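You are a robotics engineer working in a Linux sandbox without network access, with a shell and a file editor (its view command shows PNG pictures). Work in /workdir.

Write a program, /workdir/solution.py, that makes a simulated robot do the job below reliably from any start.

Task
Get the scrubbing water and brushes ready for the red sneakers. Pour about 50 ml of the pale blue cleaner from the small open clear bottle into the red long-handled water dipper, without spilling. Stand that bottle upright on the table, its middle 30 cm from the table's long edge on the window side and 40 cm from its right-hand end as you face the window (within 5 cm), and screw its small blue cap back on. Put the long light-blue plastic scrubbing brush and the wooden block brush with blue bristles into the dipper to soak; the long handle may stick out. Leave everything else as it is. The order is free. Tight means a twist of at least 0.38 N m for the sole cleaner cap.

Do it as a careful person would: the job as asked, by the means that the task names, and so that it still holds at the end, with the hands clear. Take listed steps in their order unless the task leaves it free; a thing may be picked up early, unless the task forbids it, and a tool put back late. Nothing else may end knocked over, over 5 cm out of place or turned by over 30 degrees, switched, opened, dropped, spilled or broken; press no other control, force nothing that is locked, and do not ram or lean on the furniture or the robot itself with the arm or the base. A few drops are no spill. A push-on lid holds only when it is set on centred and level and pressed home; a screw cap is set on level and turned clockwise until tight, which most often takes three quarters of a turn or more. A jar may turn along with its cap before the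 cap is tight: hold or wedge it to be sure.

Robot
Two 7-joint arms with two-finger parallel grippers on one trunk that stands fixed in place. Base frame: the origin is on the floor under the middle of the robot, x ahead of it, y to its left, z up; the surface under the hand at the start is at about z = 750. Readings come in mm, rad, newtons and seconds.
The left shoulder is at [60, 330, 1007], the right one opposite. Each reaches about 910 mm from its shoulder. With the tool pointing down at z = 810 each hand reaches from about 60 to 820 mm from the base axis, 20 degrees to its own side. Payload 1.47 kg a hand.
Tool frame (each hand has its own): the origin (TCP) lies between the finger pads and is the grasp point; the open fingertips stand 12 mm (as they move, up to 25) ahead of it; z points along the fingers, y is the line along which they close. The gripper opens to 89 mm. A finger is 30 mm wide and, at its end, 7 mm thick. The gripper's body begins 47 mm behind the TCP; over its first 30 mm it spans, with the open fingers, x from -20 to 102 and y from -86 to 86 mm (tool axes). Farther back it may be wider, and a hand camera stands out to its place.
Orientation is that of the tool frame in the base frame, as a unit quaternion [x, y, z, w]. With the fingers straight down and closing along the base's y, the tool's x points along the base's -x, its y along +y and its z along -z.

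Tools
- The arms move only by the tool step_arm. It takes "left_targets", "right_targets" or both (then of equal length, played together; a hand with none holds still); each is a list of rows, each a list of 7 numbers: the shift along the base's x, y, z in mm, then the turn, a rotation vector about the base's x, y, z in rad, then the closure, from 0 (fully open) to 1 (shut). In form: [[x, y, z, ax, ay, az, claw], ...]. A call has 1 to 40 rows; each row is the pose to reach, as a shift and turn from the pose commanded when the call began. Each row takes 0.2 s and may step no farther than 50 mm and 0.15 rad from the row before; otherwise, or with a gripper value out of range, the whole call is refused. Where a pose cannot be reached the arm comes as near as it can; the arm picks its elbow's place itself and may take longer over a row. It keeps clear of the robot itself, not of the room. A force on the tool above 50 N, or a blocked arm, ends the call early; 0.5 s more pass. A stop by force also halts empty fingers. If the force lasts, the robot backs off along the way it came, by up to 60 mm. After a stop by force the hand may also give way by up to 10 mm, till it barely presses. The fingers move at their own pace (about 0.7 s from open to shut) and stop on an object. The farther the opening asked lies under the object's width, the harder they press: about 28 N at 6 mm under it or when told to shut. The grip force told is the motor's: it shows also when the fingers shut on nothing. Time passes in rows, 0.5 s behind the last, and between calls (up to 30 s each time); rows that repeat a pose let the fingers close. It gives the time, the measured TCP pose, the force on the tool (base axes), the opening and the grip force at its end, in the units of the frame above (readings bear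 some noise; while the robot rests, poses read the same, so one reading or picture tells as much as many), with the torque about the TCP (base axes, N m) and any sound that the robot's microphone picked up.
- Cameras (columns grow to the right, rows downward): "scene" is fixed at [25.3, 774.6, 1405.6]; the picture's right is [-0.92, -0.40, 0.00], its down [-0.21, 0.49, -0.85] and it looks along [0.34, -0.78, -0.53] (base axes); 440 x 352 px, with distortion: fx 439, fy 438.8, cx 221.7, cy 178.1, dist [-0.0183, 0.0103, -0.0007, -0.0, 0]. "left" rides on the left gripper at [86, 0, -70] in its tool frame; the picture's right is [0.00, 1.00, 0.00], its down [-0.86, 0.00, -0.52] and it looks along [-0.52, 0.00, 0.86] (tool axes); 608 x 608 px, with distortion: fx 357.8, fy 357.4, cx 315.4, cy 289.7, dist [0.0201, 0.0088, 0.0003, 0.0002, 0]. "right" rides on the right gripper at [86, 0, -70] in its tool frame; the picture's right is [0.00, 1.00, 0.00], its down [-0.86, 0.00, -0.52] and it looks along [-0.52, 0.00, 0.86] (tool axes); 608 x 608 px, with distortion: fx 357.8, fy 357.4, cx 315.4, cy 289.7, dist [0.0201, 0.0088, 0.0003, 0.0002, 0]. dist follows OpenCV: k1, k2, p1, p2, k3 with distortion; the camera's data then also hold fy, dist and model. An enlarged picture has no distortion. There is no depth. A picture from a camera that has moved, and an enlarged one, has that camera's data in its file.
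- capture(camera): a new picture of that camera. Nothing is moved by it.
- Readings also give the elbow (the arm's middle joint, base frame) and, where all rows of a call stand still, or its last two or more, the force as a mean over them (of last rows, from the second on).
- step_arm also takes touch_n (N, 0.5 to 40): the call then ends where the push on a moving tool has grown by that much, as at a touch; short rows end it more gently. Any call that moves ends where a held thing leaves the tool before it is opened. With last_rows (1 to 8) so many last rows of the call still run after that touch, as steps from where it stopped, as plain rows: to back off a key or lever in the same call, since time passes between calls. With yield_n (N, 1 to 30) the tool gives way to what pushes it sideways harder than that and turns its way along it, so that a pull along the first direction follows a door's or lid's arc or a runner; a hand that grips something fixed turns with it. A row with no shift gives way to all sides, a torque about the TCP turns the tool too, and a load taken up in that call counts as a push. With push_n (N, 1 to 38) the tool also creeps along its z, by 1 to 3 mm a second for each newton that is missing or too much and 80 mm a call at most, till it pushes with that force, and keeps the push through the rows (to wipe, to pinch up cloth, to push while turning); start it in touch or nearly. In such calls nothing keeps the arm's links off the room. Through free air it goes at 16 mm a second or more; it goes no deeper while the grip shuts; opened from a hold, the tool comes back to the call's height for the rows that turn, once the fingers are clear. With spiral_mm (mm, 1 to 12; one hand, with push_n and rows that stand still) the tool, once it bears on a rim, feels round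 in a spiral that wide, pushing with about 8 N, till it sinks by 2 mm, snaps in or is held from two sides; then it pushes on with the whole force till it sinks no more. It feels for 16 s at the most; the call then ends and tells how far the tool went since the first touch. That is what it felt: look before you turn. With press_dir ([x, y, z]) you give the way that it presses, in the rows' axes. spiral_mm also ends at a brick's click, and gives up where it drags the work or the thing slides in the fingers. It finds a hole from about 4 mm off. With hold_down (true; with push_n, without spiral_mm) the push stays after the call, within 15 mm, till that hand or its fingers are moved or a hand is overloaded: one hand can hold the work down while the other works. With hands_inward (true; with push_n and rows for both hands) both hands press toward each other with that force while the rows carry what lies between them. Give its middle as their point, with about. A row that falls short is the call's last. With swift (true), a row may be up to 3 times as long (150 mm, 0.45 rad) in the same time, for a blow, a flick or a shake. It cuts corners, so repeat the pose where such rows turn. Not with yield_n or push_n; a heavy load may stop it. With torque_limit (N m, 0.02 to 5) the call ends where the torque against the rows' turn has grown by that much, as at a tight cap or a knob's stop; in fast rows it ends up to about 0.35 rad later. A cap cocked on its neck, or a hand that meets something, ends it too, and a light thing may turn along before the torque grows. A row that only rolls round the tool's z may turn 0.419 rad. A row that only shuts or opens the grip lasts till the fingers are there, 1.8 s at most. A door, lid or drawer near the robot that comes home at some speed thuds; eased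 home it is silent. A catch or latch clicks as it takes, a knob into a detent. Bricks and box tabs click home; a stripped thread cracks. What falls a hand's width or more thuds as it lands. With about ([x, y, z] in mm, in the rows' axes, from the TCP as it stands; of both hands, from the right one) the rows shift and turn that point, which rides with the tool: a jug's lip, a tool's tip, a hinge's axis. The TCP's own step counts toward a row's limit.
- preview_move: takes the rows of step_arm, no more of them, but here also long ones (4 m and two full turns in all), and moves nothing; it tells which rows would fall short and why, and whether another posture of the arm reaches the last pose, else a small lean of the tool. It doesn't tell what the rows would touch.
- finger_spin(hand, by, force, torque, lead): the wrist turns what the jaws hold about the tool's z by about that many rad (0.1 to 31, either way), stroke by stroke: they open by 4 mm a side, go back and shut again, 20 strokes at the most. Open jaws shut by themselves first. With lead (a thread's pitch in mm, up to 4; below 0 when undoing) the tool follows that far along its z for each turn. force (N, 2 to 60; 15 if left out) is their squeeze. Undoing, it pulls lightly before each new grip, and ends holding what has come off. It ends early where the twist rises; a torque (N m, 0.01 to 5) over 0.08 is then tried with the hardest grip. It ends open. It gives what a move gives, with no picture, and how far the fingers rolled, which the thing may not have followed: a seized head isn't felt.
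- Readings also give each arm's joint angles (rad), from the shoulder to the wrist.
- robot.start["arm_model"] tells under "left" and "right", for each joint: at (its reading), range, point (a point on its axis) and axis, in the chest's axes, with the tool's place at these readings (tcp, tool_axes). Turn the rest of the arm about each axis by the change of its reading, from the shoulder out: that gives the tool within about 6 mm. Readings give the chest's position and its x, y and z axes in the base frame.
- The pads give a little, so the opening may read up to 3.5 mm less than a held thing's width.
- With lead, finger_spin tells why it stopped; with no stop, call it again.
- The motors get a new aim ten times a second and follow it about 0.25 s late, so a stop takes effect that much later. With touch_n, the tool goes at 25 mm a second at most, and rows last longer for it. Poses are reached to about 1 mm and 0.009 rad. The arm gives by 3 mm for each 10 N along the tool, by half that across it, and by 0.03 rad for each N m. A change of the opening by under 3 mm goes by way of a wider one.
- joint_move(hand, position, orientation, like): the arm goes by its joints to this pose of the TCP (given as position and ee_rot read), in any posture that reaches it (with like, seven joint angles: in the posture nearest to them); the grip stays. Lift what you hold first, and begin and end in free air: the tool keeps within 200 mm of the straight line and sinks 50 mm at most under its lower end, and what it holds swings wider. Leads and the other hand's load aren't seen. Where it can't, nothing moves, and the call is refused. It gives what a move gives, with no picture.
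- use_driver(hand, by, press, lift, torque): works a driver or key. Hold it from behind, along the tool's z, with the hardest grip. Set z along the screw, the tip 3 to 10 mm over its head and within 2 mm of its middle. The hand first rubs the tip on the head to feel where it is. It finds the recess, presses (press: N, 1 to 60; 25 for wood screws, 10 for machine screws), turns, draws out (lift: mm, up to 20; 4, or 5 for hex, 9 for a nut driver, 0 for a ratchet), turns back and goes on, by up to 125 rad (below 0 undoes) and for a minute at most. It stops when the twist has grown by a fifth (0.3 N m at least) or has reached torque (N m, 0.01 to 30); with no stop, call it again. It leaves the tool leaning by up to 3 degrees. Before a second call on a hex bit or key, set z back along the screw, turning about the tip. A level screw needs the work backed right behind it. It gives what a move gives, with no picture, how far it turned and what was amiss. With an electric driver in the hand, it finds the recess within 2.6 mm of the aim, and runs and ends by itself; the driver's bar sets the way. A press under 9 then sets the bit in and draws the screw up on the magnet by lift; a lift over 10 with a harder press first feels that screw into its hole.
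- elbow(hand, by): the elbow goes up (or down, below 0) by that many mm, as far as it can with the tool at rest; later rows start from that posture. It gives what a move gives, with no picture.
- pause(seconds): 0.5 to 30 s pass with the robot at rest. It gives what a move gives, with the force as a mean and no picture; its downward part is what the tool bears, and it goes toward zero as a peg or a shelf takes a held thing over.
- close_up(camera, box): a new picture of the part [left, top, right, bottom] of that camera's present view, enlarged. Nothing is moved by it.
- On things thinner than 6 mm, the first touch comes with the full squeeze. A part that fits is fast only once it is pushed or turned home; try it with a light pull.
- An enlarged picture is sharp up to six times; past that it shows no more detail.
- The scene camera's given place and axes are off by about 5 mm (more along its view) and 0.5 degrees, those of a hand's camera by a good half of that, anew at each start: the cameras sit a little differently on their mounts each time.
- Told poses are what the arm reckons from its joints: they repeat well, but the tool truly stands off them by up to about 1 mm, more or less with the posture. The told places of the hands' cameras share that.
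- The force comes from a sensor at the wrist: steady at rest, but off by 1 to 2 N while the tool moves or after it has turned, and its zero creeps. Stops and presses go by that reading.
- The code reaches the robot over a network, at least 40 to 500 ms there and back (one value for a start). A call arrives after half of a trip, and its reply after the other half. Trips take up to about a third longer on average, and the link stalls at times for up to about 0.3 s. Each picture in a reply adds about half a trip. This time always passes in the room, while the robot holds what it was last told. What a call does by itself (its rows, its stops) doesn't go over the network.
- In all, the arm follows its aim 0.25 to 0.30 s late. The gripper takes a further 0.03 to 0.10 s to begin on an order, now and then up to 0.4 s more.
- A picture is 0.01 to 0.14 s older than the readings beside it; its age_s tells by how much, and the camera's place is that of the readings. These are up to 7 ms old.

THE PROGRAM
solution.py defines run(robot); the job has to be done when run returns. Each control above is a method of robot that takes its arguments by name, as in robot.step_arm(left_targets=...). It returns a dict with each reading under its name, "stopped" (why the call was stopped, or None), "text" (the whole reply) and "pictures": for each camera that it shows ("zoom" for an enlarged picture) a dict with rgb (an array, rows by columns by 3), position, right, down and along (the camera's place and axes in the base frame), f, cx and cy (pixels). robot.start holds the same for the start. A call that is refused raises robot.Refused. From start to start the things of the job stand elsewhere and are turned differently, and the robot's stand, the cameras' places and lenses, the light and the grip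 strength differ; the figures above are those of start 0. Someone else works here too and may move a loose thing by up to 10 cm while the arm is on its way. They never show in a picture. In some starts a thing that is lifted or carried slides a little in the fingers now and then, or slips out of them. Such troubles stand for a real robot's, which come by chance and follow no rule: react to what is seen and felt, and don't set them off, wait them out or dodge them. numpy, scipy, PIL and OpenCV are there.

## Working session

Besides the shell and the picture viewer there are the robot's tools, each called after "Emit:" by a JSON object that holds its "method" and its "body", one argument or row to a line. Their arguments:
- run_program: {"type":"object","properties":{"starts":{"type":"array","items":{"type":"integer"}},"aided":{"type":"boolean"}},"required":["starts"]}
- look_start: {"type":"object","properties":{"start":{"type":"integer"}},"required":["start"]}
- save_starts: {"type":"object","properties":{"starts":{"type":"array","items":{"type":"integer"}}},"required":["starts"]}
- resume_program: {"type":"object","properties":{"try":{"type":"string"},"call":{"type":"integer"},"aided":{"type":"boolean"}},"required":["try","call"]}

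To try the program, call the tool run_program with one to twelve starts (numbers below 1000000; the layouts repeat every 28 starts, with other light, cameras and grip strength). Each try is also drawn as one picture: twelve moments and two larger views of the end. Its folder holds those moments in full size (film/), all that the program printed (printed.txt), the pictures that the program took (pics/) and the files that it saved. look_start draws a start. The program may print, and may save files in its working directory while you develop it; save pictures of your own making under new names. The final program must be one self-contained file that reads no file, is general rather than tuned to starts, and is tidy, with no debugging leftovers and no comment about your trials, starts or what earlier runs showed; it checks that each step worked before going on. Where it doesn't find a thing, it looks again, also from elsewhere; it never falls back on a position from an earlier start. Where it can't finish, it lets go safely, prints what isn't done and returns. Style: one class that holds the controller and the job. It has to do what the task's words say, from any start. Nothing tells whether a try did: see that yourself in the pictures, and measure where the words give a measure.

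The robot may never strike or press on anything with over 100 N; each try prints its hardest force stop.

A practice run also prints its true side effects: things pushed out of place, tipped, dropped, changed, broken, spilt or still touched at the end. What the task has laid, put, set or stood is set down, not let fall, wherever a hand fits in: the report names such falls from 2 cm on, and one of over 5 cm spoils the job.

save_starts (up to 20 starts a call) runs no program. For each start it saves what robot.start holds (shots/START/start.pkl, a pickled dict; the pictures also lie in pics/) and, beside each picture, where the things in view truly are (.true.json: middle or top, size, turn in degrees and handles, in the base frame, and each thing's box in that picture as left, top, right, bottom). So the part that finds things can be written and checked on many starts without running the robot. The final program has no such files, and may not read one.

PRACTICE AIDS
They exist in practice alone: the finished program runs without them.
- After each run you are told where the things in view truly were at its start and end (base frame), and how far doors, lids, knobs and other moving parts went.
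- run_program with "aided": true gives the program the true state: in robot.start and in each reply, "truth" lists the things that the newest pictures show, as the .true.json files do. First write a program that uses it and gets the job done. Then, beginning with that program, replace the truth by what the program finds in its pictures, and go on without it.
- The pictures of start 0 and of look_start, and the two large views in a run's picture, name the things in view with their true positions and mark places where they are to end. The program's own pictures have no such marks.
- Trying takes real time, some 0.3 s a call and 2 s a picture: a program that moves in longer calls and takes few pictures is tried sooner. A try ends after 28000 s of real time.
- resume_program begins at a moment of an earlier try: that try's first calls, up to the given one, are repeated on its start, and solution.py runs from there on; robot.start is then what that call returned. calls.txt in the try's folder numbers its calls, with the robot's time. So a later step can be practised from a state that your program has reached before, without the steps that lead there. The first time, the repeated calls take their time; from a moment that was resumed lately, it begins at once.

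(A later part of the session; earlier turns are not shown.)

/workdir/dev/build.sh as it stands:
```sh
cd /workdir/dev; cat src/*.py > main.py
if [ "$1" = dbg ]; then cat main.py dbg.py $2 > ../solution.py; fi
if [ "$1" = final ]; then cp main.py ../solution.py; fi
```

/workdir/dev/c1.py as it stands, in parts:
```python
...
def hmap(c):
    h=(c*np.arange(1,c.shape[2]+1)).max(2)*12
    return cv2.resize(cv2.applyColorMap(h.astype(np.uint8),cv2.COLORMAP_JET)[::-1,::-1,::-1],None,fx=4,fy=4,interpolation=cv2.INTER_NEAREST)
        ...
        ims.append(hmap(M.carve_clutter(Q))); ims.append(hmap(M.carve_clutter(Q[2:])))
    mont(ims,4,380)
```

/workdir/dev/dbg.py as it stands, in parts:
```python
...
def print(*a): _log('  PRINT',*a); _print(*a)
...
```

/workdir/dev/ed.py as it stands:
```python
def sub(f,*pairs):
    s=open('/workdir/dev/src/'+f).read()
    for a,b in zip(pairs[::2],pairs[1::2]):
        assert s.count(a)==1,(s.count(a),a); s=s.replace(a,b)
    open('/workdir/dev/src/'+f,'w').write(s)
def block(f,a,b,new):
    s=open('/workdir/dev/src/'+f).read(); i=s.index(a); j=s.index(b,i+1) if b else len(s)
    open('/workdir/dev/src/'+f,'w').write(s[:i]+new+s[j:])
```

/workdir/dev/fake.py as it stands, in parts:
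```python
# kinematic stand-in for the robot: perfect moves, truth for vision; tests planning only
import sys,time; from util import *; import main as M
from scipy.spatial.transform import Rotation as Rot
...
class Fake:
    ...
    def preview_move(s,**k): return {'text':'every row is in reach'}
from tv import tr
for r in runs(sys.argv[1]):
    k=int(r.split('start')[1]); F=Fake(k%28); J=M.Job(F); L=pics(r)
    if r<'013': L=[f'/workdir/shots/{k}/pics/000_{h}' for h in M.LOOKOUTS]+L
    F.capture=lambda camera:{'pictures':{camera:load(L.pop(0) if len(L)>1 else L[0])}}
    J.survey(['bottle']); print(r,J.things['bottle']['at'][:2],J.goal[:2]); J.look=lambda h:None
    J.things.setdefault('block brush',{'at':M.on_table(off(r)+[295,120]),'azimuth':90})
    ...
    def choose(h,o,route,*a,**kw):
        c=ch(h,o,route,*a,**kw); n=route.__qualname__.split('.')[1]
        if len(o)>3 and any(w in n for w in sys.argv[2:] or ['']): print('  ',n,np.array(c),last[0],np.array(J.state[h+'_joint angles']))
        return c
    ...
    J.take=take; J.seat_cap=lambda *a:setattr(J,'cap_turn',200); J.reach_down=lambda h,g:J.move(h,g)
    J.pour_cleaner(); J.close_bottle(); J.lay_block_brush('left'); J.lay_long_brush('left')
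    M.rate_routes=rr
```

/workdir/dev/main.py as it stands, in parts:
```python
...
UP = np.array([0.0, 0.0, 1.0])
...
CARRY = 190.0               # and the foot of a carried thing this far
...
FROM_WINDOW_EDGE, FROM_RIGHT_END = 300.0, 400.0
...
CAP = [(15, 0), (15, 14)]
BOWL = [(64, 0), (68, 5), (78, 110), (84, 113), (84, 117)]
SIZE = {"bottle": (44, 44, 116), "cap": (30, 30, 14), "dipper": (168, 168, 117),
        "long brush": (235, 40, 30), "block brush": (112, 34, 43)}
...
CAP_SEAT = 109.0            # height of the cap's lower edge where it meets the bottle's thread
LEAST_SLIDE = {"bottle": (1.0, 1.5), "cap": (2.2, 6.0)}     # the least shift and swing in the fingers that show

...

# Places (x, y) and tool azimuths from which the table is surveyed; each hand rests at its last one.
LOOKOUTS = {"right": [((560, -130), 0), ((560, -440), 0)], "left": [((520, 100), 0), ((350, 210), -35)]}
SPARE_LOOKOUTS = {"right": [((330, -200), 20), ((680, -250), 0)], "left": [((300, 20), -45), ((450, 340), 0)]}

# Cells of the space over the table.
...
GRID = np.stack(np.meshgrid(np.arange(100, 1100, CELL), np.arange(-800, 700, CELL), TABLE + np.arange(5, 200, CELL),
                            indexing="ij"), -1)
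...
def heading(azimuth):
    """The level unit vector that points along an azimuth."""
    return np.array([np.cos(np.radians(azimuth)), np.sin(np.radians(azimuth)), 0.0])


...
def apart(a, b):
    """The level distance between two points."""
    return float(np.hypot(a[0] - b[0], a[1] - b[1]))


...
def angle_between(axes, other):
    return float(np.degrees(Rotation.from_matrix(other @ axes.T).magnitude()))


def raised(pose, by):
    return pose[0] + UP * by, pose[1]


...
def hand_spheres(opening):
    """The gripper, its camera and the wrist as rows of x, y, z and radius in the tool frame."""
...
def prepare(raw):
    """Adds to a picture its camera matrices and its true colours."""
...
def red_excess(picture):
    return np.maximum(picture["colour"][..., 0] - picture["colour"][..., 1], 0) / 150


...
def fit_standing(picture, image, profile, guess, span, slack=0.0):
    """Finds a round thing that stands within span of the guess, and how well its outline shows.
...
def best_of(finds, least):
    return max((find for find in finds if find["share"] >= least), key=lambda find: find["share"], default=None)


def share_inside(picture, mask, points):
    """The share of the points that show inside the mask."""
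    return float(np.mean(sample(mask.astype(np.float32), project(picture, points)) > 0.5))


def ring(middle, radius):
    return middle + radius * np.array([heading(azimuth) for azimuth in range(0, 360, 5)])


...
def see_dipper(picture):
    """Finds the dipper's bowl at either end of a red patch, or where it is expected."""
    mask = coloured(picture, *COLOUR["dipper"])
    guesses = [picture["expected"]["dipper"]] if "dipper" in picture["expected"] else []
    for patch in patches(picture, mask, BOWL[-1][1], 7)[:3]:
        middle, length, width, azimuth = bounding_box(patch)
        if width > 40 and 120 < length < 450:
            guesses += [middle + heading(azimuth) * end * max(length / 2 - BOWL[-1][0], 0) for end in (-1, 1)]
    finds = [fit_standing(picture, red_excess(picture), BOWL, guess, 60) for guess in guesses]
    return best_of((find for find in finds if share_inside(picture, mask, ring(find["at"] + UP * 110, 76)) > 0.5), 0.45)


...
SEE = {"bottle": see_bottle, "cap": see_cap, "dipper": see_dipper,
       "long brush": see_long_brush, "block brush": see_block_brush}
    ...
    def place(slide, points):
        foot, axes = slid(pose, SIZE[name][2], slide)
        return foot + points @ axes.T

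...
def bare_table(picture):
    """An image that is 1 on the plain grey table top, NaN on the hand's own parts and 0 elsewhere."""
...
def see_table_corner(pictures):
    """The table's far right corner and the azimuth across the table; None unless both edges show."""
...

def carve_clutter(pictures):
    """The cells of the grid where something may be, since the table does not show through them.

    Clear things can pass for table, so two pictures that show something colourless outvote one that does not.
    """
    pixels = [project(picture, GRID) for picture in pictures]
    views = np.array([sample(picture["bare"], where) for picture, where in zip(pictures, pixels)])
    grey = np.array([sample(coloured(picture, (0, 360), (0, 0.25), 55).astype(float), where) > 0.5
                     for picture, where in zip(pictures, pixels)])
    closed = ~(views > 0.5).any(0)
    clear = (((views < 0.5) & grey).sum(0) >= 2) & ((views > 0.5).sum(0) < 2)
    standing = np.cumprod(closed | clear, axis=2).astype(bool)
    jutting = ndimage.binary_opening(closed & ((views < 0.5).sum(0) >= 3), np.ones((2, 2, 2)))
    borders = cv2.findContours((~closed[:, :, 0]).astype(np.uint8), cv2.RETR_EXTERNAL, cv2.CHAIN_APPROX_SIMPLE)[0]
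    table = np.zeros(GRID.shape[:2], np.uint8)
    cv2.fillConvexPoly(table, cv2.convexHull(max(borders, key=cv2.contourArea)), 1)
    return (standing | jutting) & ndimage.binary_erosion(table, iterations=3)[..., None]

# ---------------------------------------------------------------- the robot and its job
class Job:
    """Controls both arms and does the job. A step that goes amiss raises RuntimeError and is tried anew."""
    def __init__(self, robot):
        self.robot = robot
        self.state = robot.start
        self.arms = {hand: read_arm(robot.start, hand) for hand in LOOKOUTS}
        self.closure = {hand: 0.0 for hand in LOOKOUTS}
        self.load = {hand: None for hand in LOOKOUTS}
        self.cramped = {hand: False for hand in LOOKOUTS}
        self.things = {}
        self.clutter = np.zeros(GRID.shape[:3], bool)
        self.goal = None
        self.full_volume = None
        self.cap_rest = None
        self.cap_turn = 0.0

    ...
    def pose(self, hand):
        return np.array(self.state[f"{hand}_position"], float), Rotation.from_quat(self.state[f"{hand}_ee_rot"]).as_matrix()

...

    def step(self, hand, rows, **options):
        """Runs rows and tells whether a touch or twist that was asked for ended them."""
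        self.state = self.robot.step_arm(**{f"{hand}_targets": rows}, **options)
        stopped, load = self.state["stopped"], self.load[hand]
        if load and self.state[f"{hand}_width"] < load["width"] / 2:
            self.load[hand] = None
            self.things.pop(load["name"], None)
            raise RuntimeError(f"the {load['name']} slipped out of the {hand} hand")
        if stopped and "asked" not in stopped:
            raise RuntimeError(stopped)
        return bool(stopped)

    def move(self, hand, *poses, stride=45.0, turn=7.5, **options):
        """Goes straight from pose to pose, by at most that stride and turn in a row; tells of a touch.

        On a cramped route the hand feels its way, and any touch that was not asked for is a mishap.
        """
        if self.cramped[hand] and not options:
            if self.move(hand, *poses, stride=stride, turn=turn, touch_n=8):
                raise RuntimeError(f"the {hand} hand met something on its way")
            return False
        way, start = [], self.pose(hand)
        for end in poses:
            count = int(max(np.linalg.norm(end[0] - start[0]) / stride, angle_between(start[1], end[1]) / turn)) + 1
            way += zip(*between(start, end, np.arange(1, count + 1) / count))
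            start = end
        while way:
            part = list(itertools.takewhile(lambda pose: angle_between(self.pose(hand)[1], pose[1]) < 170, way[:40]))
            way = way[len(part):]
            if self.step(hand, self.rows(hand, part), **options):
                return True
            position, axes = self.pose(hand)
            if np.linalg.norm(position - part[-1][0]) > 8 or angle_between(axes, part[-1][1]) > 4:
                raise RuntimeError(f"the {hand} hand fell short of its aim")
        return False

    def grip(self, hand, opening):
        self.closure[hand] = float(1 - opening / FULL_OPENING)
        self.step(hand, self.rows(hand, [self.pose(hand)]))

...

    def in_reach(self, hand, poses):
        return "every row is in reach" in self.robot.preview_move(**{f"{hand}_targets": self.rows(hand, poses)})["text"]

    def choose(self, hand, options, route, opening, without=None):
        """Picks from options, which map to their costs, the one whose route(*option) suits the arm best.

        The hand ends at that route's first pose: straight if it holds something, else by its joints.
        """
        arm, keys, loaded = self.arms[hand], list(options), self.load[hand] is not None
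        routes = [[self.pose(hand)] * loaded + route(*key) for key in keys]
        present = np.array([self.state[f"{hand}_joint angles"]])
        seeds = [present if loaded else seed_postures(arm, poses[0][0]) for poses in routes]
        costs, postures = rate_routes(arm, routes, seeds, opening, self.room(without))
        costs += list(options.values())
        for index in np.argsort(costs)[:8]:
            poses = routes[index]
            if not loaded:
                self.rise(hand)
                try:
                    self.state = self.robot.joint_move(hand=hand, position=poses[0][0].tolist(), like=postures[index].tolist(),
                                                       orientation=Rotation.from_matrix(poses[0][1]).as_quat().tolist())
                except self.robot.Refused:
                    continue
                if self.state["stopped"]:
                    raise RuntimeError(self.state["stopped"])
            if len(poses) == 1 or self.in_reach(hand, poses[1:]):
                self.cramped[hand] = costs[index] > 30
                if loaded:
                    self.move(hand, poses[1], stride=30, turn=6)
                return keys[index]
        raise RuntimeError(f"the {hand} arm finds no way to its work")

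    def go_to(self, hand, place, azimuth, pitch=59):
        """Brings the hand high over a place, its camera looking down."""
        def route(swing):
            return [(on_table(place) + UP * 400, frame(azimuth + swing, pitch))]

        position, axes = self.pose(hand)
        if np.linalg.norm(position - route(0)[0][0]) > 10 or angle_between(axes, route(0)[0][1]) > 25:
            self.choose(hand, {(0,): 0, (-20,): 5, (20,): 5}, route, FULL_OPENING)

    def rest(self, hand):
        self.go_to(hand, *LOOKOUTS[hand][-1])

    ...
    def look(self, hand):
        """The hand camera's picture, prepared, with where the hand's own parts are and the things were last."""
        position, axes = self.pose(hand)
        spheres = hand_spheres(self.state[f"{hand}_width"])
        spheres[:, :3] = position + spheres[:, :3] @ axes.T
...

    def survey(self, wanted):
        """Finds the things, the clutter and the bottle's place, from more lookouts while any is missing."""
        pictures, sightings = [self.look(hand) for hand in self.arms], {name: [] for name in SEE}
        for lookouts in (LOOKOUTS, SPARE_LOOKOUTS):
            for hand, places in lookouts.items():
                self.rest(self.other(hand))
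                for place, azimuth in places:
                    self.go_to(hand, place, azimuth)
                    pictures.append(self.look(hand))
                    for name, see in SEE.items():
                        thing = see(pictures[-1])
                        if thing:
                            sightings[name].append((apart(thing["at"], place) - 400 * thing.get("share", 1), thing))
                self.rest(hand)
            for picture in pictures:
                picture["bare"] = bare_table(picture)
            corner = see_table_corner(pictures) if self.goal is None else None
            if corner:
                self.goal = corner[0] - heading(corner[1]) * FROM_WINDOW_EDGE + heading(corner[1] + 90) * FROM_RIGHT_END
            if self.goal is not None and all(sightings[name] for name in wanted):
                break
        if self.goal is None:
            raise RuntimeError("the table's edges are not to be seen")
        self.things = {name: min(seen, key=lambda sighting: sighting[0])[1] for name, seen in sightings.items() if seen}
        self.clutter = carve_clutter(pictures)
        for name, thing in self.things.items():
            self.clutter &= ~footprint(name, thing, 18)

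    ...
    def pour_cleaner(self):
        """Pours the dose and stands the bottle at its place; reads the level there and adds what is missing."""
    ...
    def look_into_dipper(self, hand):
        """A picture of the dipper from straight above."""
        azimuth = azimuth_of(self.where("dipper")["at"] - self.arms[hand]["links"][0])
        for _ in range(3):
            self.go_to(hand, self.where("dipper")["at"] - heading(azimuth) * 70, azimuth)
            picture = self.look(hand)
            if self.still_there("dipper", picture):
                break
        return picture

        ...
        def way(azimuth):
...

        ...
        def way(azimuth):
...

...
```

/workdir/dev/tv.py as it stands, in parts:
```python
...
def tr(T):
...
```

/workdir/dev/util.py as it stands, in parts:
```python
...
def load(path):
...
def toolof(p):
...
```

```bash
cd /workdir/dev; cat > e.py <<'E'
from ed import *
sub('a_head.py',
'BOWL = [(64, 0), (68, 5), (78, 110), (84, 113), (84, 117)]','BOWL = [(64, 0), (68, 5), (78, 113), (84, 116), (84, 120)]',
'"dipper": (168, 168, 117)','"dipper": (168, 168, 120)',
'"bottle": (1.0, 1.5)','"bottle": (1.0, 0.8)',
'''# Places (x, y) and tool azimuths from which the table is surveyed; each hand rests at its last one.
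LOOKOUTS = {"right": [((560, -130), 0), ((560, -440), 0)], "left": [((520, 100), 0), ((350, 210), -35)]}
SPARE_LOOKOUTS = {"right": [((330, -200), 20), ((680, -250), 0)], "left": [((300, 20), -45), ((450, 340), 0)]}
''','''# The tool's places (x, y), azimuths and pitches from which the table is surveyed; each hand rests at its last one.
CAMERA_DOWN = 59.0
LOOKOUTS = {"right": [((340, -200), 180, 90), ((560, -130), 0, CAMERA_DOWN), ((560, -440), 0, CAMERA_DOWN)],
            "left": [((350, 130), 180, 90), ((520, 100), 0, CAMERA_DOWN), ((350, 210), -35, CAMERA_DOWN)]}
SPARE_LOOKOUTS = {"right": [((330, -200), 20, CAMERA_DOWN), ((680, -250), 0, CAMERA_DOWN)],
                  "left": [((300, 20), -45, CAMERA_DOWN), ((450, 340), 0, CAMERA_DOWN)]}
''')
sub('c_vision.py',
'''    finds = [fit_standing(picture, red_excess(picture), BOWL, guess, 60) for guess in guesses]
    return best_of((find for find in finds if share_inside(picture, mask, ring(find["at"] + UP * 110, 76)) > 0.5), 0.45)
''','''    finds = [fit_standing(picture, red_excess(picture), BOWL, guess, 60, slack=7) for guess in guesses]
    return best_of((find for find in finds if share_inside(picture, mask, ring(find["at"] + UP * 110, 76)) > 0.38), 0.42)
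''',
'def carve_clutter(pictures):','def carve_clutter(pictures, corner, azimuth):',
'''    borders = cv2.findContours((~closed[:, :, 0]).astype(np.uint8), cv2.RETR_EXTERNAL, cv2.CHAIN_APPROX_SIMPLE)[0]
    table = np.zeros(GRID.shape[:2], np.uint8)
    cv2.fillConvexPoly(table, cv2.convexHull(max(borders, key=cv2.contourArea)), 1)
    return (standing | jutting) & ndimage.binary_erosion(table, iterations=3)[..., None]
''','''    across, along = ((GRID[:, :, 0] - corner) @ heading(azimuth + turn) for turn in (180, 90))
    regions = ndimage.label(~closed[:, :, 0])[0]
    width = across[regions == 1 + np.bincount(regions.ravel())[1:].argmax()].max()
    return (standing | jutting) & ((abs(across - width / 2) < width / 2 - 25) & (along > 25))[..., None]
''')
sub('d_job.py',
'        self.goal = None\n','        self.corner = None\n        self.goal = None\n',
'def go_to(self, hand, place, azimuth, pitch=59):\n        """Brings the hand high over a place, its camera looking down."""','def go_to(self, hand, place, azimuth, pitch):\n        """Brings the hand high over a place."""',
'pictures, sightings = [self.look(hand) for hand in self.arms], {name: [] for name in SEE}','pictures, sightings = [], {name: [] for name in SEE}',
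'''                for place, azimuth in places:
                    self.go_to(hand, place, azimuth)
                    pictures.append(self.look(hand))
                    for name, see in SEE.items():
                        thing = see(pictures[-1])
                        if thing:
                            sightings[name].append((apart(thing["at"], place) - 400 * thing.get("share", 1), thing))
                self.rest(hand)
            for picture in pictures:
                picture["bare"] = bare_table(picture)
            corner = see_table_corner(pictures) if self.goal is None else None
            if corner:
                self.goal = corner[0] - heading(corner[1]) * FROM_WINDOW_EDGE + heading(corner[1] + 90) * FROM_RIGHT_END
            if self.goal is not None and all(sightings[name] for name in wanted):
                break
        if self.goal is None:
            raise RuntimeError("the table's edges are not to be seen")
''','''                for place, azimuth, pitch in places:
                    self.go_to(hand, place, azimuth, pitch)
                    picture = self.look(hand)
                    pictures.append({**picture, "bare": bare_table(picture)})
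                    for name, see in SEE.items():
                        thing = see(picture)
                        if thing:
                            sightings[name].append((apart(thing["at"], place) - 400 * thing["share"], thing))
                self.rest(hand)
            self.corner = self.corner or see_table_corner(pictures)
            if self.corner and all(sightings[name] for name in wanted):
                break
        if not self.corner:
            raise RuntimeError("the table's edges are not to be seen")
        corner, azimuth = self.corner
        self.goal = corner - heading(azimuth) * FROM_WINDOW_EDGE + heading(azimuth + 90) * FROM_RIGHT_END
''',
'self.clutter = carve_clutter(pictures)','self.clutter = carve_clutter(pictures, corner, azimuth)',
'heading(azimuth) * 70, azimuth)','heading(azimuth) * 70, azimuth, CAMERA_DOWN)',
'''    def in_reach(self, hand, poses):
        return "every row is in reach" in self.robot.preview_move(**{f"{hand}_targets": self.rows(hand, poses)})["text"]
''','''    def in_reach(self, hand, poses):
        rows = self.rows(hand, self.one_call(hand, poses))
        return not rows or "every row is in reach" in self.robot.preview_move(**{f"{hand}_targets": rows})["text"]
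''',
'if len(poses) == 1 or self.in_reach(hand, poses[1:]):','if self.in_reach(hand, poses[1:]):',
'''            part = list(itertools.takewhile(lambda pose: angle_between(self.pose(hand)[1], pose[1]) < 170, way[:40]))
''','''            part = self.one_call(hand, way)
''',
'''    def step(self, hand, rows, **options):''','''    def one_call(self, hand, poses):
        """As many of the first poses as the rows of one call can tell."""
        return list(itertools.takewhile(lambda pose: angle_between(self.pose(hand)[1], pose[1]) < 170, poses[:40]))

    def step(self, hand, rows, **options):''')
E
cp main.py old_main.py; python e.py; sh build.sh; grep -h "preview" ../runs/024*/trace.txt ../runs/019*/trace.txt | grep -v "every row" | cut -c1-160 | awk '{$1="";print}' | sort | uniq -c | sort -rn | head
```

```text
     18  preview right hand would fall short: row 8 (row 8: joint 7 at its end (1 is at the shoulder); short by 0.0 mm and 0.314 rad; another posture of the arm reach
      7  preview right hand would fall short: row 8 (row 8: joint 7 at its end (1 is at the shoulder); short by 0.0 mm and 0.332 rad; another posture of the arm reach
      7  preview right hand would fall short: row 8 (row 8: joint 7 at its end (1 is at the shoulder); short by 0.0 mm and 0.297 rad; another posture of the arm reach
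      5  preview right hand would fall short: row 8 (row 8: joint 7 at its end (1 is at the shoulder); short by 0.0 mm and 0.349 rad; another posture of the arm reach
      4  preview right hand would fall short: row 8 (row 8: joint 7 at its end (1 is at the shoulder); short by 1.0 mm and 0.314 rad; another posture of the arm reach
      4  preview right hand would fall short: row 8 (row 8: joint 7 at its end (1 is at the shoulder); short by 0.0 mm and 0.489 rad; another posture of the arm reach
      3  preview right hand would fall short: row 8 (row 8: joint 7 at its end (1 is at the shoulder); short by 1.0 mm and 0.297 rad; another posture of the arm reach
      3  preview right hand would fall short: row 8 (row 8: joint 7 at its end (1 is at the shoulder); short by 0.0 mm and 0.471 rad; another posture of the arm reach
      3  preview right hand would fall short: row 7, 8 (row 7: joint 7 at its end (1 is at the shoulder); short by 0.0 mm and 1.868 rad; another posture of the arm re
      2  preview right hand would fall short: row 8 (row 8: joint 7 at its end (1 is at the shoulder); short by 1.0 mm and 0.471 rad; another posture of the arm reach
```

```bash
cd /workdir/dev; python - <<'E'
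s=open('fake.py').read()
s=s.replace("import main as M","import importlib; M=importlib.import_module(os.environ.get('M','main'))")
s=s.replace("""    if r<'013': L=[f'/workdir/shots/{k}/pics/000_{h}' for h in M.LOOKOUTS]+L
    F.capture=lambda camera:{'pictures':{camera:load(L.pop(0) if len(L)>1 else L[0])}}
""","""    if r<'025' and M.__name__=='main': L=[L[i] for i in (0,2,3,1,4,5)]
    def look(h):
        p=M.prepare(load(L.pop(0))); pos,R=toolof(p); s=M.hand_spheres(88.7); s[:,:3]=pos+s[:,:3]@R.T; p['hand']=s; return p
    J.look=look
""")
s=s.replace("print(r,J.things['bottle']['at'][:2],J.goal[:2]);","print('\\n'+r[9:],*[np.round(t['at'][:2]-off(r)).astype(int) for t in J.things.values()],np.round(J.goal[:2]-off(r)).astype(int),end=''); ims.append(hmap(J.clutter));")
s=s.replace("print('  ',n,np.array(c),last[0],np.array(J.state[h+'_joint angles']))","print(' ',n[:7],*np.round(c).astype(int),'c%d'%last[0][0],end='')")
s=s.replace("from tv import tr","from c1 import hmap; ims=[]")
s+="\nmont(ims,4,380)\n"
s=s.replace("J.pour_cleaner()","J.things['cap']['hollow']=False; J.pour_cleaner()")
open('fake.py','w').write(s)
E
M=old_main python fake.py 024 2>&1 | cut -c1-260; echo; python fake.py 024 2>&1 | cut -c1-260
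```

```text
100 [ 719 -101] [ 522 -225] [407  14] [387 197] [295 121] [ 657 -218]  pour_cl 61 50 c25  pour 101 c0  stand_b 44 c1Poured about 50 ml of the cleaner.
  pick_ca 60 90 c0  hold_bo -23 c1The cap is tight after 335 degrees.
  lay_blo 0 90 0 c6  bring_t -47 c0  lay_lon 80 20 c0  bring_t -47 c0
101 [ 607 -157] [ 522 -227] [406  14] [387 192] [294 116] [ 660 -217]  pour_cl 67 25 c0  pour 97 c0  stand_b 44 c2Poured about 50 ml of the cleaner.
  pick_ca 60 90 c0  hold_bo -23 c1The cap is tight after 335 degrees.
  lay_blo 0 90 0 c4  bring_t -47 c0  lay_lon 80 20 c1  bring_t -47 c0
102 [ 699 -157] [ 516 -232] [409  19] [388 200] [297 124] [ 661 -222]  pour_cl 47 50 c1  pour 97 c0  stand_b 42 c0Poured about 50 ml of the cleaner.
  pick_ca 60 90 c0  hold_bo -13 c0The cap is tight after 327 degrees.
  lay_blo 0 90 20 c3  bring_t -42 c0  lay_lon 80 20 c0  bring_t -42 c0
103 [ 633 -154] [ 522 -228] [411  12] [390 196] [299 119] [ 660 -215]  pour_cl 59 50 c0  pour 89 c0  stand_b 44 c1Poured about 50 ml of the cleaner.
  pick_ca 60 90 c0  hold_bo -23 c1The cap is tight after 335 degrees.
  lay_blo 0 90 20 c4  bring_t -47 c0  lay_lon 80 20 c0  bring_t -47 c0
104 [ 708 -139] [ 522 -230] [401  16] [385 196] [292 120] [ 654 -213]  pour_cl 50 50 c0  pour 100 c0  stand_b 52 c1Poured about 50 ml of the cleaner.
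  pick_ca 60 90 c0  hold_bo -23 c1The cap is tight after 335 degrees.
  lay_blo 0 90 0 c5  bring_t -47 c0  lay_lon 80 20 c0  bring_t -47 c0
105 [ 605 -105] [ 517 -230] [410  13] [389 197] [296 120] [ 659 -216]  pour_cl 69 25 c0  pour 99 c0  stand_b 49 c6Poured about 50 ml of the cleaner.
  pick_ca 75 90 c0  hold_bo -20 c2The cap is tight after 335 degrees.
  lay_blo 0 90 0 c5  bring_t -42 c0  lay_lon 80 20 c1  bring_t -42 c0
106 [ 653 -153] [ 518 -228] [410  10] [388 190] [296 113] [ 652 -212]  pour_cl 52 50 c0  pour 92 c0  stand_b 47 c0Poured about 50 ml of the cleaner.
  pick_ca 60 90 c0  hold_bo -23 c22The cap is tight after 335 degrees.
  lay_blo 0 90 20 c3  bring_t -47 c0  lay_lon 90 5 c10  bring_t -17 c1
107 [ 679 -141] [ 521 -229] [413   9] [392 193] [301 117] [ 659 -215]  pour_cl 54 50 c0  pour 94 c0  stand_b 47 c1Poured about 50 ml of the cleaner.
  pick_ca 60 90 c0  hold_bo -25 c21The cap is tight after 335 degrees.
  lay_blo 0 90 20 c4  bring_t -51 c0  lay_lon 90 20 c1  bring_t -51 c0
108 [ 733 -146] [ 521 -238] [404  11] [385 191] [292 115] [ 661 -223]  pour_cl 48 50 c0  pour 98 c0  stand_b 43 c1Poured about 50 ml of the cleaner.
  pick_ca 60 90 c0  hold_bo -23 c1The cap is tight after 335 degrees.
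  lay_blo 0 90 0 c4  bring_t -47 c0  lay_lon 80 20 c1  bring_t -47 c0
109 [ 624 -146] [ 525 -227] [409  14] [387 194] [296 117] [ 645 -222]  pour_cl 57 50 c0  pour 97 c0  stand_b 42 c0Poured about 50 ml of the cleaner.
  pick_ca 60 90 c0  hold_bo -19 c0The cap is tight after 335 degrees.
  lay_blo 0 90 20 c3  bring_t -38 c0  lay_lon 90 5 c4  bring_t -68 c1   MISS left [ 467.9   55.4 1060. ] [[ 0.9  1.  -0.3  0.5 -0.3  2.5 -0.8]]

110 [ 723 -138] [ 519 -229] [408  12] [388 194] [297 118] [ 656 -220]  pour_cl 49 50 c0  pour 99 c0  stand_b 43 c2Poured about 50 ml of the cleaner.
  pick_ca 60 90 c0  hold_bo -23 c1The cap is tight after 335 degrees.
  lay_blo 0 90 20 c6  bring_t -47 c0  lay_lon 80 20 c0  bring_t -47 c0
111 [ 596 -134] [ 526 -233] [404  14] [383 197] [293 121] [ 660 -216]  pour_cl 70 25 c0  pour 100 c0  stand_b 44 c1Poured about 50 ml of the cleaner.
  pick_ca 60 90 c0  hold_bo -23 c1The cap is tight after 335 degrees.
  lay_blo 0 90 20 c4  bring_t -47 c0  lay_lon 80 20 c0  bring_t -47 c0


100 [ 719 -101] [ 522 -225] [406  14] [387 197] [295 120] [ 657 -218]  pour_cl 61 50 c25  pour 101 c0  stand_b 44 c1Poured about 50 ml of the cleaner.
  pick_ca 60 90 c0  hold_bo -23 c1The cap is tight after 335 degrees.
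  lay_blo 0 90 0 c6  bring_t -47 c0  lay_lon 80 20 c0  bring_t -47 c0
101 [ 607 -157] [ 522 -227] [406  18] [387 192] [293 124] [ 660 -217]  pour_cl 67 25 c0  pour 97 c0  stand_b 44 c2Poured about 50 ml of the cleaner.
  pick_ca 60 90 c0  hold_bo -23 c1The cap is tight after 335 degrees.
  lay_blo 0 90 0 c3  bring_t -47 c0  lay_lon 90 20 c1  bring_t -47 c1
102 [ 699 -157] [ 516 -232] [413  12] [388 200] [299 119] [ 661 -222]  pour_cl 47 50 c1  pour 97 c0  stand_b 42 c0Poured about 50 ml of the cleaner.
  pick_ca 60 90 c0  hold_bo -13 c0The cap is tight after 327 degrees.
  lay_blo 0 90 20 c6  bring_t -42 c0  lay_lon 90 20 c0  bring_t -42 c1
103 [ 633 -154] [ 522 -228] [405  15] [390 196] [293 120] [ 660 -215]  pour_cl 59 50 c0  pour 99 c0  stand_b 44 c1Poured about 50 ml of the cleaner.
  pick_ca 60 90 c0  hold_bo -23 c1The cap is tight after 335 degrees.
  lay_blo 0 90 0 c2  bring_t -47 c0  lay_lon 80 20 c0  bring_t -47 c0
104 [ 708 -139] [ 522 -230] [407  18] [385 196] [300 125] [ 654 -213]  pour_cl 50 50 c0  pour 100 c0  stand_b 52 c1Poured about 50 ml of the cleaner.
  pick_ca 60 90 c0  hold_bo -23 c1The cap is tight after 335 degrees.
  lay_blo 0 90 20 c10  bring_t -46 c0  lay_lon 80 20 c0  bring_t -46 c0
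105 [ 605 -105] [ 517 -230] [405  14] [389 197] [292 120] [ 659 -216]  pour_cl 69 25 c0  pour 99 c0  stand_b 49 c6Poured about 50 ml of the cleaner.
  pick_ca 75 90 c0  hold_bo -20 c2The cap is tight after 335 degrees.
  lay_blo 0 90 0 c4  bring_t -42 c0  lay_lon 80 20 c1  bring_t -42 c0
106 [ 653 -153] [ 518 -228] [403  19] [383 204] [289 124] [ 652 -212]  pour_cl 52 50 c0  pour 102 c0  stand_b 47 c0Poured about 50 ml of the cleaner.
  pick_ca 60 90 c0  hold_bo -23 c22The cap is tight after 335 degrees.
  lay_blo 0 90 20 c3  bring_t -46 c0  lay_lon 70 5 c1  bring_t -46 c0
107 [ 679 -141] [ 519 -230] [403  15] [383 198] [301 117] [ 659 -215]  pour_cl 54 50 c0  pour 94 c0  stand_b 47 c1Poured about 50 ml of the cleaner.
  pick_ca 60 90 c0  hold_bo -25 c21The cap is tight after 335 degrees.
  lay_blo 0 90 20 c24  bring_t -51 c0  lay_lon 80 20 c0  bring_t -51 c0
108 [ 733 -146] [ 517 -223] [405  20] [385 191] [295 126] [ 661 -223]  pour_cl 48 50 c0  pour 98 c0  stand_b 43 c1Poured about 50 ml of the cleaner.
  pick_ca 60 90 c0  hold_bo -23 c1The cap is tight after 335 degrees.
  lay_blo 0 90 0 c4  bring_t -46 c0  lay_lon 90 20 c0  bring_t -46 c1
109 [ 624 -146] [ 525 -227] [410  14] [387 194] [295 121] [ 645 -222]  pour_cl 57 50 c0  pour 97 c0  stand_b 42 c0Poured about 50 ml of the cleaner.
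  pick_ca 60 90 c0  hold_bo -19 c0The cap is tight after 335 degrees.
  lay_blo 0 75 0 c8  bring_t -38 c0  lay_lon 90 5 c5  bring_t -68 c1   MISS left [ 468.7   55.6 1060. ] [[ 0.9  1.1 -0.4  0.3 -0.3  2.5 -0.8]]

110 [ 723 -138] [ 519 -234] [411  14] [388 194] [298 120] [ 656 -220]  pour_cl 49 50 c0  pour 89 c0  stand_b 43 c2Poured about 50 ml of the cleaner.
  pick_ca 60 90 c0  hold_bo -23 c1The cap is tight after 335 degrees.
  lay_blo 0 90 20 c5  bring_t -46 c0  lay_lon 80 20 c0  bring_t -46 c0
111 [ 596 -134] [ 517 -231] [411  15] [383 197] [304 121] [ 660 -216]  pour_cl 70 50 c0  pour 100 c0  stand_b 44 c1Poured about 50 ml of the cleaner.
  pick_ca 60 90 c0  hold_bo -23 c1The cap is tight after 335 degrees.
  lay_blo 0 90 20 c22  bring_t -46 c0  lay_lon 80 20 c0  bring_t -46 c0
```

View /workdir/dev/v.png

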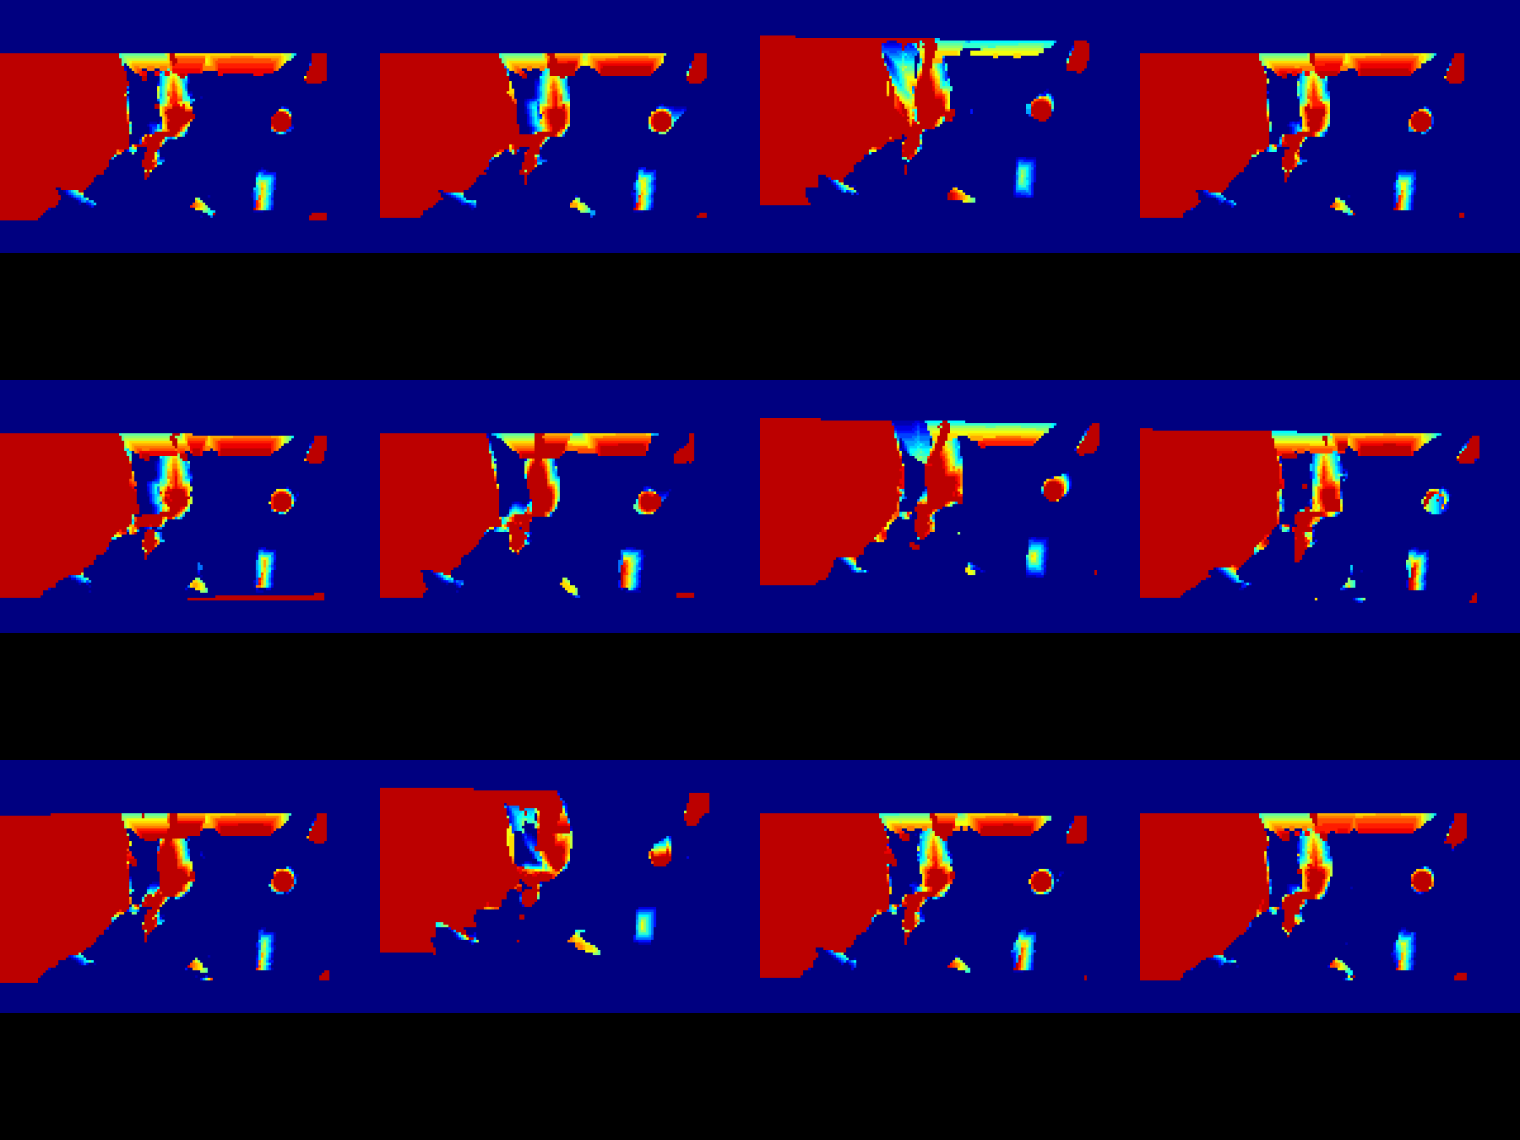

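```bash
cd /workdir/dev; grep -l "bottle slipped" ../runs/*/trace.txt; grep -E "see_slide \('bottle', \[[-0-9.]+, [-0-9.]+, -[2-6][0-9]" ../runs/*/trace.txt | cut -c1-120 | head -4; for f in $(grep -l "bottle slipped" ../runs/01*/trace.txt); do grep -B5 -A8 "bottle slipped" $f | grep -v " pic " | cut -c1-220; done; grep -h "slipped\|left the tool" ../runs/*/trace.txt | grep -o "PRINT.*" | sort | uniq -c
```

```text
../runs/013_start14/trace.txt
../runs/024_start103/trace.txt
../runs/012_start10/trace.txt:     see_slide ('bottle', [-1.0, -0.7, -40.1, 0.5, -0.7], 1.0) (0.2s)
../runs/020_start30/trace.txt:     see_slide ('bottle', [-13.9, -0.3, -48.5, 1.0, 0.9], 0.81) (0.4s)
../runs/020_start30/trace.txt:     see_slide ('bottle', [-13.9, 0.4, -49.1, 1.8, 1.2], 0.79) (0.4s)
../runs/020_start30/trace.txt:     see_slide ('bottle', [-13.3, 0.6, -48.8, 2.6, 0.2], 0.82) (0.4s)
19 27.1 pour_cleaner/lift_bottle/move r [682.7, -134.7, 798.7] F [1.6, 4.4, -0.1] Tz -0.18 w 72.0 0.1 q [0.2, 0.7, -0.0, 1.9, 2.2, 0.9, -2.7]  
20 28.9 lift_bottle/take/grip r [682.5, -134.2, 799.0] F [1.6, 4.3, 0.1] Tz -0.17 w 42.9 27.8 q [0.2, 0.7, -0.0, 1.9, 2.2, 0.9, -2.7]  
     see_slide ('bottle', [-0.1, -0.5, -0.8, 0.4, -0.0], 0.83) (0.3s)
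22 31.7 pour_cleaner/lift_bottle/move r [683.7, -135.7, 957.6] F [1.7, 5.1, 0.9] Tz -0.24 w 0.0 23.2 q [0.2, 0.3, -0.0, 2.0, 2.0, 0.7, -2.3] STOP stopped in row 8 (right hand): the held thing left the tool; the commanded
  PRINT Mishap: the bottle slipped out of the right hand.
23 33.0 clear_hand/rise/move r [682.5, -135.3, 1055.4] F [1.9, 4.4, -0.3] Tz -0.15 w 0.0 22.6 q [0.2, 0.2, -0.0, 2.0, 1.7, 0.6, -2.0]  
      TRUE bottle [680.0, -127.0, 808.0] yaw 73.0 tilt 0 [750.0, 866.0]
     rate_routes ([0.0, 0.0, 0.0], [0.4, -0.2, 0.0, 1.9, -0.0, 0.9, 0.0]) (0.0s)
26 37.4 survey/go_to/choose r [559.8, -130.2, 1150.5] F [1.5, 4.8, -0.9] Tz -0.32 w 0.0 22.9 q [0.4, -0.2, 0.1, 1.9, -0.3, 0.9, 0.6]  
     choose [0.0] (0.1s)
      4 PRINT Mishap: the block brush slipped out of the left hand.
      2 PRINT Mishap: the bottle slipped out of the right hand.
      3 PRINT Mishap: the cap slipped out of the right hand.
      4 PRINT Mishap: the long brush slipped out of the left hand.
```

```bash
cd /workdir/dev; grep -B6 -A10 "40.1, 0.5" ../runs/012_start10/trace.txt | grep -v " pic \|rate_\|preview" | cut -c1-200; echo; grep -m1 -B6 -A16 "48.5, 1.0" ../runs/020_start30/trace.txt | grep -v " pic \|rate_\|preview"| cut -c1-200; cat x2.py; head -24 ../runs/024_start103/calls.txt | tail -6 | cut -c1-150
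```

```text
32 51.6 stand_bottle/choose/move r [612.4, -171.3, 1013.6] F [-0.5, 0.3, -0.4] Tz -0.08 w 42.7 27.9 q [0.1, 0.0, -0.0, 2.3, 1.9, 0.7, -2.3]  
     choose [48.2] (0.2s)
33 53.3 pour_cleaner/stand_bottle/move r [611.9, -171.5, 863.8] F [-0.4, 0.4, -0.3] Tz -0.08 w 42.7 28.4 q [0.1, 0.3, -0.0, 2.3, 2.1, 0.9, -2.7]  
      TRUE bottle [612.0, -172.0, 826.0] yaw 1.0 tilt 1 [767.0, 885.0]
     see_slide ('bottle', [-1.0, -0.7, -40.1, 0.5, -0.7], 1.0) (0.2s)
35 54.5 stand_bottle/set_down/move r [612.6, -170.5, 855.7] F [-0.1, 0.2, -0.2] Tz -0.04 w 42.7 27.9 q [0.1, 0.4, -0.0, 2.3, 2.1, 0.9, -2.7]  
36 56.4 stand_bottle/set_down/move r [612.5, -170.2, 846.0] F [0.5, 0.0, -0.1] Tz 0.04 w 42.7 28.0 q [0.1, 0.4, -0.0, 2.3, 2.2, 0.9, -2.7] STOP stopped in row 7 (right hand): the force on the tool cha
37 57.4 stand_bottle/let_go/grip r [612.6, -170.4, 846.0] F [-0.1, -0.3, -0.1] Tz 0.01 w 72.4 0.0 q [0.1, 0.4, -0.0, 2.3, 2.1, 0.9, -2.7]  
38 58.9 pour_cleaner/stand_bottle/move r [551.7, -238.6, 834.3] F [0.1, 0.0, -0.2] Tz 0.0 w 72.4 0.0 q [-0.0, 0.3, -0.1, 2.5, 2.0, 1.1, -2.7]  
      TRUE bottle [611.0, -171.0, 808.0] yaw 0.0 tilt 0 [750.0, 866.0]
Traceback (most recent call last):
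  File "solution.py", line 1109, in run
    try: _run(_Spy(robot))
         ~~~~^^^^^^^^^^^^^

      TRUE bottle [653.0, -166.0, 808.0] yaw 98.0 tilt 0 [750.0, 866.0]
     see_slide ('bottle', [-0.7, -0.6, 0.1, 0.2, -0.4], 0.92) (0.0s)
57 76.8 pour_cleaner/lift_bottle/move r [654.1, -165.4, 990.3] F [0.1, 0.0, -1.1] T [0.04, -0.02, 0.0] w 41.9 27.4 q [0.4, 0.2, -0.4, 2.1, 1.9, 0.8, -2.3]  
      TRUE bottle [648.0, -171.0, 948.0] yaw 99.0 tilt 11 [885.0, 1011.0]
     see_slide ('bottle', [-13.9, -0.3, -48.5, 1.0, 0.9], 0.81) (0.4s)
60 78.7 stand_bottle/choose/move r [663.9, -155.5, 1038.8] F [0.2, -0.1, -0.7] T [0.01, 0.01, 0.03] w 41.9 27.8 q [0.5, 0.1, -0.3, 2.1, 1.8, 0.7, -2.1]  
     choose [47.5] (0.1s)
      TRUE bottle [658.0, -161.0, 996.0] yaw 99.0 tilt 10 [934.0, 1059.0]
     see_slide ('bottle', [-13.9, 0.4, -49.1, 1.8, 1.2], 0.79) (0.4s)
62 80.9 pour_cleaner/stand_bottle/move r [663.2, -156.7, 909.4] F [0.0, -0.4, -1.0] T [0.03, -0.01, 0.03] w 41.9 27.4 q [0.5, 0.4, -0.4, 2.1, 2.1, 0.9, -2.5]  
      TRUE bottle [658.0, -161.0, 866.0] yaw 99.0 tilt 12 [803.0, 930.0]
     see_slide ('bottle', [-13.3, 0.6, -48.8, 2.6, 0.2], 0.82) (0.4s)
64 86.3 stand_bottle/set_down/move r [663.5, -155.3, 855.2] F [-0.2, 0.0, 0.9] T [-0.05, 0.03, -0.02] w 41.9 27.1 q [0.4, 0.5, -0.4, 2.1, 2.2, 1.0, -2.5] STOP stopped in row 21 (right hand): the force
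65 87.4 stand_bottle/set_down/move r [663.6, -155.3, 855.1] F [0.3, 0.3, 0.6] T [-0.03, 0.04, 0.0] w 41.9 26.9 q [0.4, 0.5, -0.4, 2.1, 2.2, 1.0, -2.5] STOP stopped in row 3 (right hand): the force on 
66 88.5 stand_bottle/set_down/move r [663.2, -155.3, 855.0] F [-0.3, 0.2, 0.0] T [0.14, -0.07, 0.01] w 41.9 26.6 q [0.4, 0.5, -0.4, 2.1, 2.2, 0.9, -2.5] STOP stopped in row 3 (right hand): the force o
      TRUE bottle [656.0, -162.0, 810.0] yaw 99.0 tilt 11 [748.0, 873.0]
_H={'cap':[40,120],'block brush':[50,150],'long brush':[50,150]}
_take=Job.take
def _take2(self,hand,name,*a):
    _take(self,hand,name,*a)
    if _H.get(name):
        h=_H[name].pop(0); _log('  PRINT DROP',name,h)
        self.move(hand,raised(self.pose(hand),h))
        load=self.load[hand]; self.load[hand]=None; self.grip(hand,load['width']+6); self.load[hand]=load; self.grip(hand,0)
Job.take=_take2
_SH={'cap':(-50,-80,0),'block brush':(70,70,0),'long brush':(60,-70,0),'bottle':(-40,-85,0)}
_appr=Job.approach
def _appr2(self,hand,name,*a):
    if name in _SH: self.things[name]['at']=self.things[name]['at']+_SH.pop(name); _log('  PRINT SHIFT',name)
    return _appr(self,hand,name,*a)
Job.approach=_appr2
_pour=Job.pour; _btd=Job.bring_to_dipper
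def _pour2(self,*a):
    self.things['dipper']['at']=self.things['dipper']['at']+[30,-90,0]; return _pour(self,*a)
def _btd2(self,*a):
    self.things['dipper']['at']=self.things['dipper']['at']+[70,-60,0]; return _btd(self,*a)
Job.pour=_pour2; Job.bring_to_dipper=_btd2
19 32.1 s capture
20 34.8 s step_arm
21 36.9 s step_arm
22 37.3 s capture
23 40.8 s step_arm
24 41.9 s step_arm
```

```bash
cd /workdir/dev; cat x3.py; cat > x5.py <<'E'
def _run(robot):
    J=Job(robot); h='right'
    J.grip(h,35); J.look(h)
    try: J.move(h,raised(J.pose(h),CARRY),stride=25)
    except RuntimeError as e: print(e)
    J.look(h); robot.pause(seconds=2); J.look(h); J.look('left')
E
sh build.sh dbg x5.py
```

```text
def _run(robot):
    J=Job(robot); J.clear_hands(); J.attempt(J.close_bottle,['bottle','cap'])
```

Emit:
{"method": "resume_program", "body": {
  "try": "024_start103",
  "call": 20,
  "aided": true
}}

```text
start 103: the program ran to its end; ended at 46 s after 7 calls; force stops 0; side effects: sole cleaner tipped; spilled 62 ml or g; something was spilt; picture: runs/025_start103/film.png
truly, at the start (base frame, mm): sole cleaner bottle middle [582.0, -157.0, 808.0], turned -43.0 degrees; red water dipper middle [318.0, -41.0, 812.0], turned -125.0 degrees; right table top top [556.0, -380.0, 750.0], turned -90.0 degrees; blue scrubbing brush middle [339.0, 197.0, 765.0], turned -111.0 degrees; blue-bristled block brush middle [245.0, 120.0, 771.0], turned -90.0 degrees; soap pump middle [449.0, 102.0, 912.0], slid to -0.0 (shut 0.0, open 10.0); pump top middle [448.0, 106.0, 823.0], turned -90.0 degrees; white spray cap middle [539.0, 68.0, 867.0], turned -102.0 degrees; white cleaner spray button middle [542.0, 111.0, 856.0], slid to -0.0 (shut 0.0,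 open 4.0); clear spray cap middle [542.0, 111.0, 848.0], turned -90.0 degrees; soap pump bottle middle [448.0, 106.0, 813.0], turned -90.0 degrees; phone middle [346.0, -352.0, 755.0], turned -95.0 degrees; sole cleaner cap middle [470.0, -230.0, 757.0], turned -90.0 degrees; waterproofing spray can middle [539.0, 68.0, 805.0], turned -102.0 degrees; white cleaner spray middle [542.0, 111.0, 798.0], turned -90.0 degrees
truly, at the end (base frame, mm): sole cleaner bottle middle [560.0, -97.0, 772.0], turned 9.0 degrees; red water dipper middle [318.0, -41.0, 812.0], turned -125.0 degrees; right table top top [556.0, -380.0, 750.0], turned -90.0 degrees; blue scrubbing brush middle [339.0, 197.0, 765.0], turned -111.0 degrees; blue-bristled block brush middle [245.0, 120.0, 771.0], turned -90.0 degrees; white spray cap middle [539.0, 68.0, 867.0], turned -102.0 degrees; sole cleaner cap middle [470.0, -230.0, 757.0], turned -90.0 degrees; left red sneaker middle [704.0, 6.0, 834.0], turned 5.0 degrees; waterproofing spray can middle [539.0, 68.0, 805.0], turned -102.0 degrees; soap pump middle [449.0, 102.0, 912.0], slid to -0.0 (shut 0.0, open 10.0); white cleaner spray button middle [542.0, 111.0, 856.0], slid to -0.0 (shut 0.0, open 4.0); clear spray cap middle [542.0, 111.0, 848.0], turned -90.0 degrees; glass jar middle [615.0, -415.0, 836.0], turned -90.0 degrees; pump top middle [448.0, 106.0, 823.0], turned -90.0 degrees; white cleaner spray middle [542.0, 111.0, 798.0], turned -90.0 degrees; soap pump bottle middle [448.0, 106.0, 813.0], turned -90.0 degrees
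truly, parts that move: soap pump slides from 0 (shut) to 10 (open) mm: -0 at the start, -0 to -0 on the way, -0 at the end; white cleaner spray button slides from 0 (shut) to 4 (open) mm: -0 at the start, -0 to -0 on the way, -0 at the end; small spray bottle trigger turns from 0 (shut) to 20 (open) degrees: -0 at the start, -0 to -0 on the way, -0 at the end
stopped in row 8 (right hand): the held thing left the tool; the commanded pose is now the measured one
```

```bash
cd /workdir/dev; cut -c1-330 ../runs/025_start103/trace.txt
```

```text
      TRUE bottle [582.0, -157.0, 808.0] yaw -43.0 tilt 0 [750.0, 866.0]
      TRUE dipper [318.0, -41.0, 812.0] yaw -125.0 tilt 0 [750.0, 874.0]
      TRUE long [339.0, 197.0, 765.0] yaw -111.0 tilt 0 [750.0, 780.0]
      TRUE block [245.0, 120.0, 771.0] yaw -90.0 tilt 0 [750.0, 793.0]
      TRUE cap [470.0, -230.0, 757.0] yaw -90.0 tilt 0 [750.0, 764.0]
1 36.9 <module>/_run/grip r [580.6, -153.4, 799.7] F [0.9, 1.1, -1.0] T [0.07, -0.03, 0.01] w 42.4 27.8 q [0.2, 0.5, -0.2, 2.3, 2.0, 1.1, -2.7]  
2 pic 0 right <module>/_run/look
      TRUE bottle [580.0, -155.0, 808.0] yaw -44.0 tilt 0 [750.0, 866.0]
3 40.4 <module>/_run/move r [580.1, -154.3, 989.9] F [0.7, 1.1, -0.9] T [0.05, -0.02, 0.02] w 35.2 0.0 q [0.3, 0.0, -0.2, 2.3, 1.7, 0.9, -2.3] STOP stopped in row 8 (right hand): the held thing left the tool; the commanded pose is now the measured one 
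  PRINT stopped in row 8 (right hand): the held thing left the tool; the commanded pose is now the measured one
4 pic 1 right <module>/_run/look
      TRUE bottle [560.0, -97.0, 772.0] yaw 9.0 tilt 90 [742.0, 802.0]
5 44.1 _run_code/<module>/_run r [580.1, -154.4, 989.7] F [0.9, 1.1, -0.8] T [0.05, -0.02, 0.04] w 35.2 0.0 q [0.3, 0.0, -0.2, 2.3, 1.7, 0.9, -2.3]  
6 pic 2 right <module>/_run/look
7 pic 3 left <module>/_run/look
```

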